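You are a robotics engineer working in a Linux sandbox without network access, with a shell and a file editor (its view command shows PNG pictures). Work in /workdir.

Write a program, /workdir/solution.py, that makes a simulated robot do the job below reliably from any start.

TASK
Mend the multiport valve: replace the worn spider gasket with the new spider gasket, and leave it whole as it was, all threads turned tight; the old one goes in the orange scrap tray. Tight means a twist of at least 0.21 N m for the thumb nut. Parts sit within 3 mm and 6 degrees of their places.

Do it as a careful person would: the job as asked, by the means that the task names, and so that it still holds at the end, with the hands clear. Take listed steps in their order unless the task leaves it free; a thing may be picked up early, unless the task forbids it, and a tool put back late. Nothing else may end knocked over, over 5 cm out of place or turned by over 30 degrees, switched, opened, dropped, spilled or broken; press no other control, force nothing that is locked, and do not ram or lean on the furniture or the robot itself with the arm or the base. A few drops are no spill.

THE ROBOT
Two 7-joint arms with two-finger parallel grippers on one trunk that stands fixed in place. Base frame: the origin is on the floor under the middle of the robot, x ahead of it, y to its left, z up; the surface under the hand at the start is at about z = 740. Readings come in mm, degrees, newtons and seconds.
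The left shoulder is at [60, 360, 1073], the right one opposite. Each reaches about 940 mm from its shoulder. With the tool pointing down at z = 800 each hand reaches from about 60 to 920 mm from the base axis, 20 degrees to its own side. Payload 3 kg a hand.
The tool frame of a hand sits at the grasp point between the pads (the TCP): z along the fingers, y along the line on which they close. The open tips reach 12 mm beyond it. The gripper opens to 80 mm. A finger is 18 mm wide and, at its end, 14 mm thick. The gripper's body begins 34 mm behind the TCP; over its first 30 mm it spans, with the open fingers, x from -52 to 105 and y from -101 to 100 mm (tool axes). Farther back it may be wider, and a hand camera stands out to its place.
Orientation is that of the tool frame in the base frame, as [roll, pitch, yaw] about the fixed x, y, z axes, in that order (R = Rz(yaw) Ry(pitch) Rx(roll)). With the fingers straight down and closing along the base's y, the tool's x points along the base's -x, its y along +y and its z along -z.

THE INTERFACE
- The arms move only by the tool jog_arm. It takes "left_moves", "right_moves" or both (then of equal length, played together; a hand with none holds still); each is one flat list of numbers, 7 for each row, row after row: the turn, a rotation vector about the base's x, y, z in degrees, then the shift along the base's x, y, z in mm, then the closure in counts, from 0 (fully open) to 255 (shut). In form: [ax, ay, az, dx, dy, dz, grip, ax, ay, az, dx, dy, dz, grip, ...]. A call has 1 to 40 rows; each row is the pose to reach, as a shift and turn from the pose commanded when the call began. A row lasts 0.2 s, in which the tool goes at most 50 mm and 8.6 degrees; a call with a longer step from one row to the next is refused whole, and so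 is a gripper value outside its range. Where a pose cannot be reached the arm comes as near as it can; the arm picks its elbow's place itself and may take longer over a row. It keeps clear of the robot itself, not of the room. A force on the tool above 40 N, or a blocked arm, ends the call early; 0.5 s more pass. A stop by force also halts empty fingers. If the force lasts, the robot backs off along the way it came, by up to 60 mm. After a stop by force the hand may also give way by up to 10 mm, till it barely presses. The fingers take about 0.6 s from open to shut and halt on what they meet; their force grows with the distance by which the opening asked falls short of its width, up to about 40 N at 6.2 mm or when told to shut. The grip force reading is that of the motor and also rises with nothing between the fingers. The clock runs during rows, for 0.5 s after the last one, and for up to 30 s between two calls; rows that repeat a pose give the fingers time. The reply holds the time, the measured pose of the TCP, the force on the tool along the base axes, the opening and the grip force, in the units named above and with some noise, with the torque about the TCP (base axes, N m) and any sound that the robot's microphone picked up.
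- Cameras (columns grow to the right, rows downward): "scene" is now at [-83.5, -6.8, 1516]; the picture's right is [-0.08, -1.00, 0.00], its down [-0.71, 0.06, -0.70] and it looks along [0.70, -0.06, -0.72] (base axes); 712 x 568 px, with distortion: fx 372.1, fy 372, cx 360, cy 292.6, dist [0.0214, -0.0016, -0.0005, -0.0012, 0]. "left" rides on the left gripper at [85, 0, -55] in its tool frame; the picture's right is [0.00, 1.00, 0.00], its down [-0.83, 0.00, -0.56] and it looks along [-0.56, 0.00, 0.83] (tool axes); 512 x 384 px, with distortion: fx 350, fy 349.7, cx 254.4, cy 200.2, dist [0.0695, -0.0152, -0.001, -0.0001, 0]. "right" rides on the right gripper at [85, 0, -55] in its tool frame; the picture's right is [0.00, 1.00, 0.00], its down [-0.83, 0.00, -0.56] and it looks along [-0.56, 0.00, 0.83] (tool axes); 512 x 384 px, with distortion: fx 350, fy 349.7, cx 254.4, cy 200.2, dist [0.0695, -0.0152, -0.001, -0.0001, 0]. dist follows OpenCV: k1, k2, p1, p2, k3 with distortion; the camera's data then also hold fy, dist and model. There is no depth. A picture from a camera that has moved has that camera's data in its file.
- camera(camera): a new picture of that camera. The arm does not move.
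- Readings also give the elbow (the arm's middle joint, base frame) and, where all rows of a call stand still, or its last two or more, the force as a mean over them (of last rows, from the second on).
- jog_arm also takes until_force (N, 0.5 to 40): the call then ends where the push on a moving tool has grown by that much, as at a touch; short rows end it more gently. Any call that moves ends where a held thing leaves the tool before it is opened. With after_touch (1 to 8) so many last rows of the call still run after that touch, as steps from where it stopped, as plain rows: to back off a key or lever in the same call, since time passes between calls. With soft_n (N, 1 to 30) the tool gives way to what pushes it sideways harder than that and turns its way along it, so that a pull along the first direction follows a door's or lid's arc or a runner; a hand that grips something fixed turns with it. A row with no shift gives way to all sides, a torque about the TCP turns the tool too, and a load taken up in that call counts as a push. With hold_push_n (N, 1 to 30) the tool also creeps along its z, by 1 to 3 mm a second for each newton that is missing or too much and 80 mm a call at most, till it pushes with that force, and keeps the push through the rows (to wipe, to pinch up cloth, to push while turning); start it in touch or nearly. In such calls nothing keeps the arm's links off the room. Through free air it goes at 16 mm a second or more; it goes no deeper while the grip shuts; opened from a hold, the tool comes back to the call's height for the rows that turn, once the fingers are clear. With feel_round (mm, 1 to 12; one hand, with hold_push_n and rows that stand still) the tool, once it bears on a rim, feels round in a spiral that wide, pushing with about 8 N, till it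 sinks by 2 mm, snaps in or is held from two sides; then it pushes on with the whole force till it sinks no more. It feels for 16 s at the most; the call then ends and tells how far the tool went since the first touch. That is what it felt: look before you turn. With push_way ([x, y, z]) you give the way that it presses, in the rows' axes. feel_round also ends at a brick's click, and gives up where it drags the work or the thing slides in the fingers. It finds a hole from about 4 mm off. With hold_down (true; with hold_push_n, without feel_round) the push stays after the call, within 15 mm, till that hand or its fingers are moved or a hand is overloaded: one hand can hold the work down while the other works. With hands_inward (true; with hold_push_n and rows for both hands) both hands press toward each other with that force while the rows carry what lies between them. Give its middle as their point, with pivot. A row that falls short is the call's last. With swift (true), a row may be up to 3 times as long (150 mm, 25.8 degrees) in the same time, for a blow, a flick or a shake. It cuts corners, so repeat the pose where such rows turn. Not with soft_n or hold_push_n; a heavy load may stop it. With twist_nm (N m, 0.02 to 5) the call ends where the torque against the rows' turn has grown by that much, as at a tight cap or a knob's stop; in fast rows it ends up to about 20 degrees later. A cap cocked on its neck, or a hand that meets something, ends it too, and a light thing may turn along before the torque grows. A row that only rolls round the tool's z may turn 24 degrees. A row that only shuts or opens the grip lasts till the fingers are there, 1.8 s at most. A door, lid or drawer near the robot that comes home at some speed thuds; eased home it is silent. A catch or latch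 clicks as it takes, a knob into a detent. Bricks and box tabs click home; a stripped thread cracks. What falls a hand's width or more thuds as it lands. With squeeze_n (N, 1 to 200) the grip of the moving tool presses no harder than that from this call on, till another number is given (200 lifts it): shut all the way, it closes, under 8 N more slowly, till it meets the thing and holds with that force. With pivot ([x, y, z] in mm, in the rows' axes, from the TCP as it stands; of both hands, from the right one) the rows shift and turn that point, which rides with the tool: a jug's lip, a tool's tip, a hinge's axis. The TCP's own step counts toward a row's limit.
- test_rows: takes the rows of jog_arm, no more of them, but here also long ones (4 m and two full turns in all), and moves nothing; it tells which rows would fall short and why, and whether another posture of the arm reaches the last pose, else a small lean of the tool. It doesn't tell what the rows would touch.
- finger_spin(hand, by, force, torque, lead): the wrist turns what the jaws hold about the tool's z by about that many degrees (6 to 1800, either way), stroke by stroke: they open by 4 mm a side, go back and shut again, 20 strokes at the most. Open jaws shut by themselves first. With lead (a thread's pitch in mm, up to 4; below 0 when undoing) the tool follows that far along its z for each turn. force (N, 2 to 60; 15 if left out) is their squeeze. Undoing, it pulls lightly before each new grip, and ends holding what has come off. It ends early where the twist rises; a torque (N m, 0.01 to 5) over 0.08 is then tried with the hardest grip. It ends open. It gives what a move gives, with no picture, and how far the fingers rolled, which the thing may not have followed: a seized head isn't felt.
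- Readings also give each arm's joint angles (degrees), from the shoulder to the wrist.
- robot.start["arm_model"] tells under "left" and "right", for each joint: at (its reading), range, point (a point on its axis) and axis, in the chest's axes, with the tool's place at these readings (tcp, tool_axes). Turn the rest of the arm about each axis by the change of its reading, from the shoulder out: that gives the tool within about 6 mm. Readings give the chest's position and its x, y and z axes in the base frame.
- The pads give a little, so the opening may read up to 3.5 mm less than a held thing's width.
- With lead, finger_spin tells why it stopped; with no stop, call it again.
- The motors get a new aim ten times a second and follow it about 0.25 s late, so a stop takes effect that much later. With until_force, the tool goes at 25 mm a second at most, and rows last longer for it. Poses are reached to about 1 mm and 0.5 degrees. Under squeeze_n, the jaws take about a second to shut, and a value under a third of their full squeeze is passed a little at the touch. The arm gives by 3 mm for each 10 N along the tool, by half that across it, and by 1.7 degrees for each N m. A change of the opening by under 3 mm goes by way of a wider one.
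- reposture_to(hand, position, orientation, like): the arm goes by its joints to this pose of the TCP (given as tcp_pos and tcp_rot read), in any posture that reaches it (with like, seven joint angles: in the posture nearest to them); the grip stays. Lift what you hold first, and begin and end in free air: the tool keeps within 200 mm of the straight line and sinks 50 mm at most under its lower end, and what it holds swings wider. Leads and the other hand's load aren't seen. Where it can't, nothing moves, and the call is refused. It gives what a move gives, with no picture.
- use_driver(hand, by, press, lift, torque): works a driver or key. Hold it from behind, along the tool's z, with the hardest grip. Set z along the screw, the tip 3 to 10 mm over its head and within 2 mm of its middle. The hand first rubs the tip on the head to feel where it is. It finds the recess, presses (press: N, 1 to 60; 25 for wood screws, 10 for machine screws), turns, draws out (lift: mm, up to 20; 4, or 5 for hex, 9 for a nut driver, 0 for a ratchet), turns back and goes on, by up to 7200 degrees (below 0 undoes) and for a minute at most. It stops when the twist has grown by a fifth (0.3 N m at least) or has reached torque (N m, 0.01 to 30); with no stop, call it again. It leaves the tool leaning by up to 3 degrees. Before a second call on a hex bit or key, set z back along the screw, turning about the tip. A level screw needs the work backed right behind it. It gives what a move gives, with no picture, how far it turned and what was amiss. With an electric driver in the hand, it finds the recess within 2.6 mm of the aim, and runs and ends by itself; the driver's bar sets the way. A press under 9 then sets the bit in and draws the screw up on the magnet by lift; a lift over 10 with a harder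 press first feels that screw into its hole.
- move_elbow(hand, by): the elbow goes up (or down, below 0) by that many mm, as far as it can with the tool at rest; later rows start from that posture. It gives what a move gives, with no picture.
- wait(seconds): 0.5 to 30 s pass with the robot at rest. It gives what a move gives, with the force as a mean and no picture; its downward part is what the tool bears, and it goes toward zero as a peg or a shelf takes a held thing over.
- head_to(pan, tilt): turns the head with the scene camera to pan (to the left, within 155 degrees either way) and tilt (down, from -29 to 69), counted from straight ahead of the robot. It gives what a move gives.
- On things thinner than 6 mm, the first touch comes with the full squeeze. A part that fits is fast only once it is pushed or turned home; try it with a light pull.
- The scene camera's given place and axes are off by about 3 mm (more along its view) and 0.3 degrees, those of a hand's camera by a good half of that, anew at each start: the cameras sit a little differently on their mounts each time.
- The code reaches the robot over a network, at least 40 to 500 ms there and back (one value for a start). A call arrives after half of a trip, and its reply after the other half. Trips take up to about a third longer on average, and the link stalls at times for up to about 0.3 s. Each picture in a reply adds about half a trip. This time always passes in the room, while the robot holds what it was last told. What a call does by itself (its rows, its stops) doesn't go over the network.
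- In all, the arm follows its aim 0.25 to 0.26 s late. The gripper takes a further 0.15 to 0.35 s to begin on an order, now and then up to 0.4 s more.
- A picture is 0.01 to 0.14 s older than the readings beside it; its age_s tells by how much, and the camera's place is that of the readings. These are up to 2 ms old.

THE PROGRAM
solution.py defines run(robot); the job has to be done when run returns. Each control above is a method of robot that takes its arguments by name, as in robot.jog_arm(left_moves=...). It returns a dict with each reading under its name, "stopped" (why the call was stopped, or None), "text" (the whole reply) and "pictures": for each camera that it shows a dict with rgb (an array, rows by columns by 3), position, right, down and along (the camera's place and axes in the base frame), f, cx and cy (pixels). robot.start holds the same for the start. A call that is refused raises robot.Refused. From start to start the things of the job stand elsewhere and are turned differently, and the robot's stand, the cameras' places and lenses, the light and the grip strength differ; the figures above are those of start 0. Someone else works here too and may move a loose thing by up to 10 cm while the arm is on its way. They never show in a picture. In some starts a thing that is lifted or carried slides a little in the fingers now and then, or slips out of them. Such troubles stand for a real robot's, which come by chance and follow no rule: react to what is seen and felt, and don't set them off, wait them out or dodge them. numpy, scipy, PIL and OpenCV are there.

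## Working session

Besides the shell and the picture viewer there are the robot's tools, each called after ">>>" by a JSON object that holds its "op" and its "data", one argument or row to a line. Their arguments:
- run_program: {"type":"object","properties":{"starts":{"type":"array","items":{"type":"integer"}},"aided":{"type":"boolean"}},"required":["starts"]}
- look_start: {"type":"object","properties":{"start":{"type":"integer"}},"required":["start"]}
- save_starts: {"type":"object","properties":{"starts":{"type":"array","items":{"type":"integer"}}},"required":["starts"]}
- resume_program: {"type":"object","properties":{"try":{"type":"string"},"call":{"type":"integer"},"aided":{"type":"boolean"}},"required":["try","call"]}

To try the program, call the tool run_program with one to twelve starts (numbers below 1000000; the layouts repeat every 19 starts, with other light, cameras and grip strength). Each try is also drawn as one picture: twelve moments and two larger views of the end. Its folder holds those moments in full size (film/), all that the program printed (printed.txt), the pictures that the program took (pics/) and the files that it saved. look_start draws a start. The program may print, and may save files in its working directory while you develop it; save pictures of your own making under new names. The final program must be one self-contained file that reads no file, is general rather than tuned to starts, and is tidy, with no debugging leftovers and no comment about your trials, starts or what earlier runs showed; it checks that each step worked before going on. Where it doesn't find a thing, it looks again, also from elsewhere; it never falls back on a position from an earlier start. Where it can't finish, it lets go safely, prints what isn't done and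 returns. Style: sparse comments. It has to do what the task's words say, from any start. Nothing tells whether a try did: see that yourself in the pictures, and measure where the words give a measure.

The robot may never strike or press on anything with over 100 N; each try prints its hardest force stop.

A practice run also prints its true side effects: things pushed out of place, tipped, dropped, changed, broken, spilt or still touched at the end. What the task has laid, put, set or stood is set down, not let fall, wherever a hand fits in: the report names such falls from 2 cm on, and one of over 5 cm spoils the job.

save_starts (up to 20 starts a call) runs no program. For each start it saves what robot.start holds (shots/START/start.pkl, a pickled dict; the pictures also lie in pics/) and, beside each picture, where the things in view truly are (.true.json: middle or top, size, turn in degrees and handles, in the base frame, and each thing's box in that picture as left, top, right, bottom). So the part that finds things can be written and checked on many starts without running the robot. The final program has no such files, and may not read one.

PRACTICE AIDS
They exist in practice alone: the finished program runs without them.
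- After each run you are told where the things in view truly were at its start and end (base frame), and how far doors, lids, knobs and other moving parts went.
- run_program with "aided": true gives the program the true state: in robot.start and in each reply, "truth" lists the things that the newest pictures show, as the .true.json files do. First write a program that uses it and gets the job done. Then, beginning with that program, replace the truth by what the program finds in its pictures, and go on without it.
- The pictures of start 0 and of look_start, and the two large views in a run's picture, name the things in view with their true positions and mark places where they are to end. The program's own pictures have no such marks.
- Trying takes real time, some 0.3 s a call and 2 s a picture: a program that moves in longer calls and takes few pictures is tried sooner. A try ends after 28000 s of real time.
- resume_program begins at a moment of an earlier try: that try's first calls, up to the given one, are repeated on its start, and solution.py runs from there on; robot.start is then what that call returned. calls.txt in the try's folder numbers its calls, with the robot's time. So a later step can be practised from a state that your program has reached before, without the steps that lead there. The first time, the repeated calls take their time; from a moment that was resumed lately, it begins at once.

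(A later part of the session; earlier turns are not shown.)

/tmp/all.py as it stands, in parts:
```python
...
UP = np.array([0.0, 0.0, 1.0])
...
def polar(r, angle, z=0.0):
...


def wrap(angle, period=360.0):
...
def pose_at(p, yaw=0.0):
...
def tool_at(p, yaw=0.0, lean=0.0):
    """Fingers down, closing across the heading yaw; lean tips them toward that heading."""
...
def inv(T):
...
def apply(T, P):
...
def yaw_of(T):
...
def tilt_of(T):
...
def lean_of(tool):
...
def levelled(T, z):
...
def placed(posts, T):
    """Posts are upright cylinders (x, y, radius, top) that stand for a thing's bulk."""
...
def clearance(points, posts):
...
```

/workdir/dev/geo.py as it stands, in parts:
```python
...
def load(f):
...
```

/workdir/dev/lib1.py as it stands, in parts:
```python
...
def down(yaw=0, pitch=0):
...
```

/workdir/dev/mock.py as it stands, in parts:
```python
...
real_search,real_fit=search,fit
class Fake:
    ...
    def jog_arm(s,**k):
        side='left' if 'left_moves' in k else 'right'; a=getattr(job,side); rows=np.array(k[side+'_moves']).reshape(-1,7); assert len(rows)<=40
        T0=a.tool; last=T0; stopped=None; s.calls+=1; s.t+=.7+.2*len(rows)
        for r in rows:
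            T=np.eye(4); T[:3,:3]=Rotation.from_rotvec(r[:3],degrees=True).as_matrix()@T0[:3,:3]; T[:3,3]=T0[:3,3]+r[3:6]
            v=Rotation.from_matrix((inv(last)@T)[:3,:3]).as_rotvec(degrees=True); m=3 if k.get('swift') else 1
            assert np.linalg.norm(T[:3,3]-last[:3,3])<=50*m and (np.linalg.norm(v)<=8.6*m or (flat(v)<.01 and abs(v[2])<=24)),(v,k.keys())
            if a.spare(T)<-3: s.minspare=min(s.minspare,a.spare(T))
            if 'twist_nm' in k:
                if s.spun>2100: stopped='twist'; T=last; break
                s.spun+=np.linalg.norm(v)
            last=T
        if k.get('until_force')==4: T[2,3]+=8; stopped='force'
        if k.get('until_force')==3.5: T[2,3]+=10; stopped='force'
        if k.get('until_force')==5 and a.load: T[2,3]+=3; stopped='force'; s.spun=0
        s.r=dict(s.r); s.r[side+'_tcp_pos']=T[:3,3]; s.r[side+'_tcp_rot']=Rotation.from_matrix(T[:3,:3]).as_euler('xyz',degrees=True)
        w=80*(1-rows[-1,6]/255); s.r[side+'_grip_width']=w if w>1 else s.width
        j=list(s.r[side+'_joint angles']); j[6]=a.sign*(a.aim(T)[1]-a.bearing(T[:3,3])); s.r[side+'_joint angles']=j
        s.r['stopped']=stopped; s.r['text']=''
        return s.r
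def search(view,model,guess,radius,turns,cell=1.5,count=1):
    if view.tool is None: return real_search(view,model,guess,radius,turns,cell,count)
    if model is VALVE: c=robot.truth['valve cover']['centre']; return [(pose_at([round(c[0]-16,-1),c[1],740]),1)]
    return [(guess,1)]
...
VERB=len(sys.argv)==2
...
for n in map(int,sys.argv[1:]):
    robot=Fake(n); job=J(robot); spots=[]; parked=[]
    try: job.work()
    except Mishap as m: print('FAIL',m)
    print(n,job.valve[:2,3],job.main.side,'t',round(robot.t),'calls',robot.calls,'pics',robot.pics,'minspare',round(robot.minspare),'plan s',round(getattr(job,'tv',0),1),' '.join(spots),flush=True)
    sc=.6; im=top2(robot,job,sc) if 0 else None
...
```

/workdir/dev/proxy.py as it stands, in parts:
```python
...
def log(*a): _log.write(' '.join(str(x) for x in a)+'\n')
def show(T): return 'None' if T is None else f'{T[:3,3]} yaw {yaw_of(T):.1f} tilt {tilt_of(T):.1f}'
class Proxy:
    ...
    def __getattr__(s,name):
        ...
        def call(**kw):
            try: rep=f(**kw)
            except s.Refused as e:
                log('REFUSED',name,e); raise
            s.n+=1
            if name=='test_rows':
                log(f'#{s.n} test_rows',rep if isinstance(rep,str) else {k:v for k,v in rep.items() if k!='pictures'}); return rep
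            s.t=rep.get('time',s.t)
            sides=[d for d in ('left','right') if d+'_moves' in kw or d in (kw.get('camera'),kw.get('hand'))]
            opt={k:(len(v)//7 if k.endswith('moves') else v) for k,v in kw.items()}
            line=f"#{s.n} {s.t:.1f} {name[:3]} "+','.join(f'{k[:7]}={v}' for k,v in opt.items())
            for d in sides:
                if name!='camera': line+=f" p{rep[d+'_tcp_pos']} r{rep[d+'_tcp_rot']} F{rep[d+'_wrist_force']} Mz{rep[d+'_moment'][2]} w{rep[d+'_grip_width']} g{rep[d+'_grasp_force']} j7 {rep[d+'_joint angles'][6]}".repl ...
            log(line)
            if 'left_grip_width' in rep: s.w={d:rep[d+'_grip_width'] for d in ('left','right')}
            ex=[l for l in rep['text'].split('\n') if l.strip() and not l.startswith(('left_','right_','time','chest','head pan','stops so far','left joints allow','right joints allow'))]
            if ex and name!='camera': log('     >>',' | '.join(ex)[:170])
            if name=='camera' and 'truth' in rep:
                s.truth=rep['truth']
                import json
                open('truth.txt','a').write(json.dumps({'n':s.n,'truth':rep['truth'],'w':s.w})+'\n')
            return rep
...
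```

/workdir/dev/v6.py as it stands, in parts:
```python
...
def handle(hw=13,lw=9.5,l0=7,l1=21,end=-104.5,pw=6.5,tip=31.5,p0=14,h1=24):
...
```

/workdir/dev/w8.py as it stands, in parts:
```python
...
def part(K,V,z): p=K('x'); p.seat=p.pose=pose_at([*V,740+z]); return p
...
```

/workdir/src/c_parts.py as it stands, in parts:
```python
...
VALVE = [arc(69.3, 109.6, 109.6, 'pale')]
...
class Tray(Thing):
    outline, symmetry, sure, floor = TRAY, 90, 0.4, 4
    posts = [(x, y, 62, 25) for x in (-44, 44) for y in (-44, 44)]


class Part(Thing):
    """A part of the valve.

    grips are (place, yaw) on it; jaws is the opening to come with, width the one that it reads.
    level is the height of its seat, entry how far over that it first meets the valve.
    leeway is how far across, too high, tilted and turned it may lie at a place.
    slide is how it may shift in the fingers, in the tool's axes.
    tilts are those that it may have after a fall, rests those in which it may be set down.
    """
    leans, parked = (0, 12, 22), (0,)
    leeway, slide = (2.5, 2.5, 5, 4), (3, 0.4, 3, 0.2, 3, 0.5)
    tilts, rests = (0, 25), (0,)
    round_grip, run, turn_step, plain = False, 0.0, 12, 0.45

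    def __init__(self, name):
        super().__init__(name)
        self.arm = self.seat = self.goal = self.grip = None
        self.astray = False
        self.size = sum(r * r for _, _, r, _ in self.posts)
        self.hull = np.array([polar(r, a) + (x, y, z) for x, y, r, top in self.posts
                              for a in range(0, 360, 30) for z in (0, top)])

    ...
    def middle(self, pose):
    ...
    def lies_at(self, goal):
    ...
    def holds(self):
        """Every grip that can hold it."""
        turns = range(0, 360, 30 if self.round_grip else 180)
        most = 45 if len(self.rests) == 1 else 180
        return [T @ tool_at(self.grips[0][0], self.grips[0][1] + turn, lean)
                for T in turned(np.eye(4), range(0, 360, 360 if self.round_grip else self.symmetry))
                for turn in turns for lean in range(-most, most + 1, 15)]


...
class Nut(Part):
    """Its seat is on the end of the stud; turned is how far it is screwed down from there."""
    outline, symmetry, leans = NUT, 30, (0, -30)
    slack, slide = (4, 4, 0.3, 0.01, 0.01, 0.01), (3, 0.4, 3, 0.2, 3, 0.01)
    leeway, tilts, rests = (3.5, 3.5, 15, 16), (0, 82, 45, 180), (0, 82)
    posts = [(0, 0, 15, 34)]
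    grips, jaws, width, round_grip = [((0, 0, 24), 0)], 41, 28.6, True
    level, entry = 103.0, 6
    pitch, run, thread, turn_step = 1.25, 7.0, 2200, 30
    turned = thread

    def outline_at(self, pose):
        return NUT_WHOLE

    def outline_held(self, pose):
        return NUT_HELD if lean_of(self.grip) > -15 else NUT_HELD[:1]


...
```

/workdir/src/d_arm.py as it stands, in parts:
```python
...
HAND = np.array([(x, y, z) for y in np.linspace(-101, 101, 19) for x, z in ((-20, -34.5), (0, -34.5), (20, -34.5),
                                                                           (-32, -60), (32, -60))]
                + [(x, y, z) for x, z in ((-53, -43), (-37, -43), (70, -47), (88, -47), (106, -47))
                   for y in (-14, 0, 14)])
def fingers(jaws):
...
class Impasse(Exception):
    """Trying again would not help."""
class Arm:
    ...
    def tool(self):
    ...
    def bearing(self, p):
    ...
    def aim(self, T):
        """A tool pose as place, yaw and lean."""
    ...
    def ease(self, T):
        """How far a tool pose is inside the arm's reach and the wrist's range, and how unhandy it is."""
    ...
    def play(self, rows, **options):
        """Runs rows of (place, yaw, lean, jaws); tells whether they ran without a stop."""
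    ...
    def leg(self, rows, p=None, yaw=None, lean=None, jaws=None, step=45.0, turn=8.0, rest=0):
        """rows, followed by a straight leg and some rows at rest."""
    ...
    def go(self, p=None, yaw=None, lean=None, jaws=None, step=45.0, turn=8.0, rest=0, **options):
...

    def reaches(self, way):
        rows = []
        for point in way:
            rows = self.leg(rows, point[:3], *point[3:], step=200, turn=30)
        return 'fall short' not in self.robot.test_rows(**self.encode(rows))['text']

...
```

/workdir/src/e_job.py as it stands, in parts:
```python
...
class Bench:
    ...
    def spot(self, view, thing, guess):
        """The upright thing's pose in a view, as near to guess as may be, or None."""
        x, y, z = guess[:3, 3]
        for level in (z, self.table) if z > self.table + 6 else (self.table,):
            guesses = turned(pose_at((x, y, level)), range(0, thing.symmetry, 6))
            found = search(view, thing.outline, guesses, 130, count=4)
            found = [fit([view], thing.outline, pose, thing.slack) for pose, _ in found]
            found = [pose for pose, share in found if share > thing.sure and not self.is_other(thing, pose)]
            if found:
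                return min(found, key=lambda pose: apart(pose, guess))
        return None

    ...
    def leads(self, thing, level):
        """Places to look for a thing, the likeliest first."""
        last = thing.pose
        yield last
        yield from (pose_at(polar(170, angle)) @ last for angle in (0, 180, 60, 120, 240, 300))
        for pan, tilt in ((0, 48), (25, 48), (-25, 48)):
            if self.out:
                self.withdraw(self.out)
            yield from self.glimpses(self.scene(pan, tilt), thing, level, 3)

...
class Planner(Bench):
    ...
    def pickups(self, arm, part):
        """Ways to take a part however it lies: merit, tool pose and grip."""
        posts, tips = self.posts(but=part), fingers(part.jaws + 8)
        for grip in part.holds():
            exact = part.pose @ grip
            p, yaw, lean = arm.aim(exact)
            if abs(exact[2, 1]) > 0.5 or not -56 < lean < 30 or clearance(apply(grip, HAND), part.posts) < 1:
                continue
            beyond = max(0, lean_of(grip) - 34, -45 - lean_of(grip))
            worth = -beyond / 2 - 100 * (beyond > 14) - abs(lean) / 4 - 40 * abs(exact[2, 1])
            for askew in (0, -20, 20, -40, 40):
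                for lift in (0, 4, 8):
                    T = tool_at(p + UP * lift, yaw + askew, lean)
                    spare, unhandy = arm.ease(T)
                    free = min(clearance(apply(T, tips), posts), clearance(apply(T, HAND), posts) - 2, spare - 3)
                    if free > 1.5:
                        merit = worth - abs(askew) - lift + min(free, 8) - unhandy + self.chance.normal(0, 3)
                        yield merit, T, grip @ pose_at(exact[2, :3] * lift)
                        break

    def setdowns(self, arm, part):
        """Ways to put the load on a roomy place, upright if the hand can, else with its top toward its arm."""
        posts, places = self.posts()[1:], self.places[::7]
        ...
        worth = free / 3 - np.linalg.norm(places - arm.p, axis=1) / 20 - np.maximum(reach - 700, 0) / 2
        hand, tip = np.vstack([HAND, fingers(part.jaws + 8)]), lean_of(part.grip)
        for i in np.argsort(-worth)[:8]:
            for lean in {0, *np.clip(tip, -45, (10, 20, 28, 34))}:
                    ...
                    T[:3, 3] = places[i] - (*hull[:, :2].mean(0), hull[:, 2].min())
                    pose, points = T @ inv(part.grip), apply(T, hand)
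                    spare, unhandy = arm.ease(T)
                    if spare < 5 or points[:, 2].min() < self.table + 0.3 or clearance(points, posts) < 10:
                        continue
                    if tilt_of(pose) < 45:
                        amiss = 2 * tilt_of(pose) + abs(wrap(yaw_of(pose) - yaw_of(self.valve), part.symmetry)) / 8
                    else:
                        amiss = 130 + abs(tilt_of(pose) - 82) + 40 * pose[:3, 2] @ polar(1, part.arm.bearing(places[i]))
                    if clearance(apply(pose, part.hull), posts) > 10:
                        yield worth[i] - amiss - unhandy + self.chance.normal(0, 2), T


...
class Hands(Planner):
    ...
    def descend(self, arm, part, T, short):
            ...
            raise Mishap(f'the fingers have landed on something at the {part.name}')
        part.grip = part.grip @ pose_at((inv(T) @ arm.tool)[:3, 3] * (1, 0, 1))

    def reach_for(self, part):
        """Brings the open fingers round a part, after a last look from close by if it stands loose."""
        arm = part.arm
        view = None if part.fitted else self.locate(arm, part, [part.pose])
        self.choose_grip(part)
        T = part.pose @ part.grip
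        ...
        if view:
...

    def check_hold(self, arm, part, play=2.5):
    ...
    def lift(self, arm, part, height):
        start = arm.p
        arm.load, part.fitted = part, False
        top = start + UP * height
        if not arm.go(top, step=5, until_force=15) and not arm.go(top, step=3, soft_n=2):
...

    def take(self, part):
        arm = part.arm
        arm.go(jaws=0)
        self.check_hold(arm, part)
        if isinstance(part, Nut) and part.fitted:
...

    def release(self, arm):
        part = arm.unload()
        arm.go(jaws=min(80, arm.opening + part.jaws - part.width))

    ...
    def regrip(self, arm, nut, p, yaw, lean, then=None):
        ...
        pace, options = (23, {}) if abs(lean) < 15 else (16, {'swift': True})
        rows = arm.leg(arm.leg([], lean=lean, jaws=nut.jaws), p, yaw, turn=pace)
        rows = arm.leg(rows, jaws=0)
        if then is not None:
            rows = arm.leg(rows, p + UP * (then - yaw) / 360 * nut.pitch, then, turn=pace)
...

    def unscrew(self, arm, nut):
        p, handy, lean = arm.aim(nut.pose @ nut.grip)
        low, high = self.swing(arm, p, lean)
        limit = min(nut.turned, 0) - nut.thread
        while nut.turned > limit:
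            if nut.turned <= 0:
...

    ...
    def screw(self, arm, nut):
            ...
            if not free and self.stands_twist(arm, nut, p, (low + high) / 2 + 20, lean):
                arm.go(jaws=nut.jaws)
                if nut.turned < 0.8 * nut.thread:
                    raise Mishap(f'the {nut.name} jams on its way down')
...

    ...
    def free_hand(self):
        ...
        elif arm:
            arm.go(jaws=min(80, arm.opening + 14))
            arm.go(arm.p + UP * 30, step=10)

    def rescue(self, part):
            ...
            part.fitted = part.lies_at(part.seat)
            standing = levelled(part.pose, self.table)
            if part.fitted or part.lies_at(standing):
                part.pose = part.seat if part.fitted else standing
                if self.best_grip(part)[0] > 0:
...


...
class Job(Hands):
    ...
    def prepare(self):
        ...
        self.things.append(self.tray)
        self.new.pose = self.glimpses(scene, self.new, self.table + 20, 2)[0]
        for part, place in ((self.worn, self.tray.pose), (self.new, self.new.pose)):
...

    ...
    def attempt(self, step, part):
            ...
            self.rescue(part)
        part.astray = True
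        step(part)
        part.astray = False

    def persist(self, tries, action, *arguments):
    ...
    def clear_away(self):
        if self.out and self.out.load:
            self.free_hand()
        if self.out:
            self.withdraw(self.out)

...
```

```bash
cd /workdir && python3 - <<'E'
def edit(p,pairs):
    s=open(p).read()
    for a,b in pairs:
        assert s.count(a)==1,(s.count(a),a)
        s=s.replace(a,b)
    open(p,'w').write(s)
edit('src/d_arm.py',[('''    def reaches(self''','''    def set_jaws(self, jaws):
        self.play(self.leg(self.leg([]), jaws=min(jaws, 80)))

    def reaches(self''')])
edit('src/c_parts.py',[('''    posts = [(x, y, 62, 25) for x in (-44, 44) for y in (-44, 44)]
''','''    posts = [(x, y, 12, 25) for x in range(-84, 85, 21) for y in range(-84, 85, 21) if 84 in (abs(x), abs(y))]
    posts += [(0, 0, 95, floor)]
'''),("        self.astray = False\n","        self.astray = 0\n"),
('''    tilts are those that it may have after a fall, rests those in which it may be set down.
''','''    tilts are those that it may have after a fall; askew is how far off its axis a hand may hold it.
    astray counts the tries that have failed at it.
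'''),("    tilts, rests = (0, 25), (0,)\n","    tilts, askew = (0, 25), 45\n"),
("    leeway, tilts, rests = (3.5, 3.5, 15, 16), (0, 82, 45, 180), (0, 82)","    leeway, tilts, askew = (3.5, 3.5, 15, 16), (0, 82, 45, 180), 180"),
("        most = 45 if len(self.rests) == 1 else 180\n",""),("range(-most, most + 1, 15)","range(-self.askew, self.askew + 1, 15)")])
edit('src/e_job.py',[
("if z > self.table + 6 else","if z > self.table + 2 else"),
('''        part.grip = part.grip @ pose_at((inv(T) @ arm.tool)[:3, 3] * (1, 0, 1))
''',''),
('''            beyond = max(0, lean_of(grip) - 34, -45 - lean_of(grip))
            worth = -beyond / 2 - 100 * (beyond > 14) - abs(lean) / 4 - 40 * abs(exact[2, 1])
            for askew in (0, -20, 20, -40, 40):
                for lift in (0, 4, 8):
                    T = tool_at(p + UP * lift, yaw + askew, lean)
                    spare, unhandy = arm.ease(T)
                    free = min(clearance(apply(T, tips), posts), clearance(apply(T, HAND), posts) - 2, spare - 3)
                    if free > 1.5:
                        merit = worth - abs(askew) - lift + min(free, 8) - unhandy + self.chance.normal(0, 3)
''','''            tip = lean_of(grip)
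            worth = -100 * (not -61 < tip < 46) - abs(tip) / 3 - abs(lean) / 4 - 40 * abs(exact[2, 1])
            for turn in (0, -20, 20, -40, 40):
                for lift in np.arange(0, part.hull[:, 2].max() / 4, 1.5)[:7]:
                    T = tool_at(p + UP * lift, yaw + turn, lean)
                    spare, unhandy = arm.ease(T)
                    free = min(clearance(apply(T, tips), posts), clearance(apply(T, HAND), posts) - 3, spare - 4)
                    if free > 0.3:
                        merit = worth - abs(turn) - lift + min(free, 8) - unhandy + self.chance.normal(0, 3)
'''),
('''        hand, tip = np.vstack([HAND, fingers(part.jaws + 8)]), lean_of(part.grip)
''','''        tips, tip = fingers(part.jaws + 8), lean_of(part.grip)
'''),
('''                    pose, points = T @ inv(part.grip), apply(T, hand)
                    spare, unhandy = arm.ease(T)
                    if spare < 5 or points[:, 2].min() < self.table + 0.3 or clearance(points, posts) < 10:
                        continue
''','''                    pose, hull = T @ inv(part.grip), hull + T[:3, 3]
                    hand = np.vstack([apply(T, HAND) - UP * 3, apply(T, tips) + UP * 3])
                    spare, unhandy = arm.ease(T)
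                    if (spare < 5 or hand[:, 2].min() < self.table or self.room(hull[:, :2]).min() <= 0
                            or clearance(np.vstack([hand, hull]), posts) < 8):
                        continue
'''),
('''                        amiss = 130 + abs(tilt_of(pose) - 82) + 40 * pose[:3, 2] @ polar(1, part.arm.bearing(places[i]))
                    if clearance(apply(pose, part.hull), posts) > 10:
                        yield worth[i] - amiss - unhandy + self.chance.normal(0, 2), T
''','''                        amiss = 150 + abs(tilt_of(pose) - 82) + 40 * pose[:3, 2] @ polar(1, arm.bearing(places[i]))
                    yield worth[i] - amiss - unhandy + self.chance.normal(0, 2), T
'''),
("        arm.load, part.fitted = part, False\n","        arm.load, part.fitted, part.astray = part, False, 1\n"),
('''        arm = part.arm
        arm.go(jaws=0)
''','''        arm = part.arm
        arm.set_jaws(0)
'''),
("        arm.go(jaws=min(80, arm.opening + part.jaws - part.width))","        arm.set_jaws(arm.opening + part.jaws - part.width)"),
("        rows = arm.leg(arm.leg([], lean=lean, jaws=nut.jaws), p, yaw, turn=pace)\n        rows = arm.leg(rows, jaws=0)\n",
 "        rows = arm.leg(arm.leg([], lean=lean), jaws=nut.jaws)\n        rows = arm.leg(arm.leg(rows, p, yaw, turn=pace), jaws=0)\n"),
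("                arm.go(jaws=nut.jaws)\n","                arm.set_jaws(nut.jaws)\n"),
("        low, high = self.swing(arm, p, lean)\n        while nut.turned < 1.6","        low, high = self.swing(arm, p, lean)\n        nut.turned = 0\n        while nut.turned < 1.6"),
("            arm.go(jaws=min(80, arm.opening + 14))\n","            arm.set_jaws(arm.opening + 14)\n"),
('''            standing = levelled(part.pose, self.table)
            if part.fitted or part.lies_at(standing):
''','''            height = part.pose[2, 3] - self.table
            standing = levelled(part.pose, self.table + (height if 2.5 < height < 25 else 0))
            if part.fitted or part.lies_at(standing) and part.astray < 3:
'''),
("            arm.go(jaws=0)\n            self.check_hold(arm, part, 0.35","            arm.set_jaws(0)\n            self.check_hold(arm, part, 0.35"),
("self.table + 20, 2)[0]","self.table + 20, 1)[0]"),
("        part.astray = True\n        step(part)\n        part.astray = False\n","        part.astray += 1\n        step(part)\n        part.astray = 0\n"),
('''        if self.out and self.out.load:
            self.free_hand()
        if self.out:
''','''        if self.out:
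            self.free_hand()
'''),
])
E
cat > dev/tail.py <<'E'
import traceback,functools,pickle,json
_run=run
def _tell(robot,part,pose=None):
    key={'thumb':'thumb nut','worn':'worn','new':'new spider','scrap':'orange'}.get(part.name.split()[0],part.name)
    pose=part.pose if pose is None else pose
    c=[o for o in robot.truth if key in o['name'] and 'centre' in o]
    if not c or pose is None: return ''
    off={'handle':(-36,0,12),'cover':(16,0,23.5),'rotor':(0,0,42),'thumb':(0,0,17),'scrap':(0,0,12.5)}.get(part.name.split()[0],(0,0,3.5))
    e=apply(pose,off); o=min(c,key=lambda o:np.linalg.norm(e-o['centre']))
    return f" | est-true {e-o['centre']} dyaw {wrap(yaw_of(pose)-o['yaw']-90,part.symmetry):.1f} true {o['centre']} yaw {o['yaw']+90} tilt {o['tilt']}"
def _wrap(cls,name,after=None):
    f=getattr(cls,name)
    @functools.wraps(f)
    def g(self,*a,**k):
        names=[x.name for x in a if isinstance(x,Thing)]
        if after is None: log('==',name,*names)
        try: r=f(self,*a,**k)
        except (Mishap,Impasse) as m:
            if not getattr(m,'logged',0): log('!! MISHAP in',name,m); m.logged=1
            raise
        if after: after(self,r,*a)
        return r
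    setattr(cls,name,g)
for n in ('take_off','put_on','scrap','take','seat','set_down','unscrew','screw','rescue','lay','free_hand','find'): _wrap(Job,n)
_wrap(Job,'calibrate',lambda s,r,arm,*a: log('-- calibrate',arm.side,show(r),'q',round(_q[-1],2),'mount',json.dumps(list(arm.mount))))
_wrap(Job,'locate',lambda s,r,arm,t,*a: log('-- locate',t.name,show(t.pose),_tell(s.robot,t)))
_wrap(Job,'find',lambda s,r,t: log('-- found',t.name,show(t.pose),'axis',t.pose[:3,2],_tell(s.robot,t)))
_wrap(Job,'reach_for',lambda s,r,t: log('-- reach_for',t.name,show(t.pose),'q',np.round(_q[-2:],2),_tell(s.robot,t)))
_wrap(Job,'vacancy',lambda s,r,t: log('-- vacancy',t.name,show(r)))
_wrap(Job,'stands_twist',lambda s,r,arm,t,*a: log('-- twist',r,t.turned))
_wrap(Job,'first_reached',lambda s,r,arm,o: log('-- option',arm.side,r and (round(r[0]),arm.aim(r[1]),len(r)>2 and lean_of(r[2]))))
def _regard(s,r,arm):
    t=arm.load; nom=t.nominal; D=inv(t.grip)@nom
    log('-- regard',t.name,'slide',D[:3,3],Rotation.from_matrix(D[:3,:3]).as_rotvec(degrees=True),'q',np.round(_q[-8:],2),_tell(s.robot,t,arm.tool@inv(t.grip)))
_wrap(Job,'regard',_regard)
_wrap(Job,'choose_grip',lambda s,r,t: setattr(t,'nominal',t.grip))
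_wrap(Job,'sink',lambda s,r,arm,t,T: log('-- sink',t.name,r,'off',arm.tool[:3,3]-T[:3,3]))
_wrap(Job,'spot',lambda s,r,v,t,g: log('-- spot',t.name,show(r),'q',np.round(_q[-4:],2)))
_wrap(Part,'lies_at',lambda s,r,g: log('-- lies_at',s.name,r,show(inv(g)@s.pose),'q',round(_q[-1],2),_tell(_robot[0],s)))
_fit=fit; _q=[0]; _robot=[]
def fit(*a,**k):
    r=_fit(*a,**k); _q.append(r[1]); return r
_ff=fit_freely
def fit_freely(views,part,pose):
    r=_ff(views,part,pose)
    if len(views)>1: log('   pair',part.middle(r[0]),f'tilt {tilt_of(r[0]):.0f} q {r[1]:.2f}')
    return r
_si=sightings
def sightings(*a):
    r=sorted(_si(*a),key=lambda m:-m[1]); log('-- sightings',*[f'{a[1].middle(T).round()} t{tilt_of(T):.0f} q{q:.2f};' for T,q in r[:5]]); return r
_print=print
def print(*a): _print(*a); log('PRINT',*a)
def run(robot):
    _robot.append(Proxy(robot))
    try: _run(_robot[0])
    except Exception:
        log(traceback.format_exc()); raise

# checkpoints
import io,base64,zlib
RESUME=None
class _P(pickle.Pickler):
    def persistent_id(s,o):
        if isinstance(o,Proxy): return 'robot'
        if isinstance(o,type) and o.__name__ in globals() and o.__module__==Job.__module__: return 'C'+o.__name__
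def _dump(job):
    for a in (job.left,job.right): a.reply={k:v for k,v in a.reply.items() if k not in('pictures','arm_model')}
    d=dict(job.__dict__); d['steps']=[(f.__name__,p) for f,p in job.steps]
    with open(f'state{job.robot.n}.pkl','wb') as f: _P(f).dump(d)
def _load(job,data):
    class U(pickle.Unpickler):
        def persistent_load(s,k): return job.robot if k=='robot' else globals()[k[1:]]
    job.__dict__.update(U(io.BytesIO(data)).load()); job.steps=[(getattr(job,f),p) for f,p in job.steps]
_persist,_prepare,_init=Job.persist,Job.prepare,Job.__init__
def _pe(s,tries,action,*a):
    if action.__name__=='attempt': log('== CHECKPOINT',14-len(s.steps),'call',s.robot.n); _dump(s)
    return _persist(s,tries,action,*a)
def _prep(s):
    if RESUME is None: _prepare(s)
def _in(s,robot):
    if RESUME is None: return _init(s,robot)
    s.robot=robot; robot.n=RESUME[0]; _load(s,zlib.decompress(base64.b64decode(RESUME[1])))
Job.persist,Job.prepare,Job.__init__=_pe,_prep,_in
E
sed -i "s/log(f'#{s.n} test_rows',rep if isinstance(rep,str) else {k:v for k,v in rep.items() if k!='pictures'})/log(f'#{s.n} test_rows',rep['text'][:200])/" dev/proxy.py
python3 - <<'E'
p='/workdir/dev/mock.py'; s=open(p).read()
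a=s.index("        if k.get('until_force')==4")
b=s.index("        s.r=dict(s.r)")
s=s[:a]+"""        if k.get('until_force')==4: T[2,3]+=8; stopped='force'
        if k.get('until_force')==3.5: T[2,3]+=10; stopped='force'
        if k.get('until_force')==5 and a.load: T[2,3]+=5; stopped='force'; s.spun=0
        s.r=dict(s.r); s.r[side+'_moment']=[0,0,-.4]
"""+s[b:]
a=s.index('def search(view'); b=s.index('VERB=')
s=s[:a]+'''def search(view,model,guesses,radius,cell=1.5,count=1):
    if view.tool is None: return real_search(view,model,guesses,radius,cell,count)
    if model is VALVE: c=robot.truth['valve cover']['centre']; return [(pose_at([round(c[0]-16,-1),c[1],740]),1)]
    return [(guesses[0],1)]
def fit(views,model,pose,*a,**k):
    return real_fit(views,model,pose,*a,**k) if views[0].tool is None else (pose,.9)
class J(Job):
    def spot(s,view,thing,guess): return guess
    def take(s,part): robot.width=part.width; Job.take(s,part)
    def find(s,part): raise Impasse('find')
    def tour(s,arm,pose,stops):
        r=Job.tour(s,arm,pose,stops); tours.append(len(r)); return r
    def choose_grip(s,part):
        Job.choose_grip(s,part); arm=part.arm; p,y,l=arm.aim(part.pose@part.grip)
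        if VERB: print('   grip',part.name,arm.side,p,round(y),round(l),round(arm.spare(part.pose@part.grip)))
        if abs(l)>4: spots.append(f'<{part.name[:5]} {l:.0f}>')
    def swing(s,arm,p,lean):
        r=Job.swing(s,arm,p,lean)
        if abs(lean)>4: spots.append(f'swing {r[1]-r[0]:.0f}')
        return r
    def vacancy(s,part):
        t=time.time(); r=Job.vacancy(s,part); parked.append(placed(part.posts,r)); spots.append(f'{part.name[:6]}{(r[:2,3]-s.valve[:2,3]).round()}'); s.tv=max(getattr(s,'tv',0),time.time()-t); return r
'''+s[b:]
s=s.replace("spots=[]; parked=[]","spots=[]; parked=[]; tours=[]").replace("except Mishap as m","except Impasse as m").replace("job.main","job.handle.arm").replace("'t',round(robot.t)","tours,'t',round(robot.t)")
open(p,'w').write(s)
E
(python3 dev/mock.py 0 1 2 4 5 6 > /tmp/a.txt 2>&1 &) ; python3 dev/mock.py 7 8 12 13 14 17 > /tmp/b.txt 2>&1; sleep 20; cat /tmp/a.txt /tmp/b.txt
```

```text
0 [ 680. -110.] right [1, 4, 3] t 753 calls 244 pics 48 minspare 99 plan s 0.2 handle[-10. 240.] thumb [  90. -190.] thumb [  90. -270.] thumb [ -90. -530.] cover[  70. -600.] rotor[ -30. -200.]
1 [680. -60.] right [1, 4, 3] t 755 calls 244 pics 48 minspare 99 plan s 0.2 handle[ -30. -190.] thumb [-90. 170.] thumb [-30. 210.] thumb [ 100. -520.] cover[ -40. -590.] rotor[ 120. -220.]
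2 [ 730. -110.] right [1, 4, 3] t 764 calls 244 pics 48 minspare 99 plan s 0.1 handle[-40. 180.] thumb [ -90. -380.] thumb [   0. -650.] thumb [-110.  150.] cover[   0. -240.] rotor[ -50. -540.]
4 [ 780. -110.] right [1, 4, 3] t 915 calls 308 pics 48 minspare 99 plan s 0.5 handle[-100. -170.] <thumb -30> thumb [ -60. -610.] swing 78 thumb [-110. -320.] thumb [-110. -600.] cover[ -50. -450.] rotor[-80. 200.] <worn  12> <thumb -30> <thumb -30> swing 78
5 [780.  40.] left [1, 4, 3] t 912 calls 307 pics 48 minspare -6 plan s 0.4 handle[-30. 660.] <thumb -30> thumb [-110. -150.] swing 78 thumb [-50. 720.] thumb [-110.  340.] cover[-60. 210.] rotor[-70. 570.] <thumb -30> <thumb -30> swing 78
6 [680.  40.] left [1, 4, 3] t 752 calls 244 pics 48 minspare 99 plan s 0.8 handle[ 70. 210.] thumb [-60. 160.] thumb [-110.  200.] thumb [-70. 250.] cover[ -60. -210.] rotor[-10. 600.]
7 [730.  40.] left [1, 4, 3] t 904 calls 305 pics 48 minspare 99 plan s 0.2 handle[ 60. 570.] <thumb -30> thumb [-100. -170.] swing 78 thumb [100. 240.] thumb [  0. 700.] cover[-60. 210.] rotor[-50. 590.] <thumb -30> <thumb -30> swing 78
8 [680. -10.] right [1, 4, 3] t 763 calls 244 pics 48 minspare 99 plan s 0.2 handle[ 140. -500.] thumb [ -50. -170.] thumb [ -90. -230.] thumb [-90. 170.] cover[ -30. -480.] rotor[   0. -650.]
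12 [780. -60.] right [1, 4, 3] t 896 calls 305 pics 48 minspare 99 plan s 0.4 handle[-120. -160.] <thumb -30> thumb [-100.  170.] swing 78 thumb [-130.  110.] thumb [-110. -320.] cover[ -50. -470.] rotor[ -20. -640.] <worn  12> <thumb -30> <thumb -30> swing 78
13 [ 780. -110.] right [1, 4, 3] t 892 calls 306 pics 48 minspare 99 plan s 0.2 handle[-100. -310.] <thumb -30> thumb [-100.  170.] swing 78 thumb [-110.  230.] thumb [-120. -120.] cover[ -10. -560.] rotor[ -30. -200.] <worn  12> <thumb -30> <thumb -30> swing 78
14 [ 680. -160.] right [1, 4, 3] t 753 calls 244 pics 48 minspare 99 plan s 0.3 handle[-10. 240.] thumb [ 50. 170.] thumb [ -50. -380.] thumb [ 130. -230.] cover[ -40. -240.] rotor[ -50. -520.]
17 [680.  40.] left [1, 4, 3] t 756 calls 244 pics 48 minspare 99 plan s 0.5 handle[ 70. 210.] thumb [-90. 170.] thumb [ -90. -170.] thumb [ -90. -250.] cover[ 60. 630.] rotor[-80. 570.]
```

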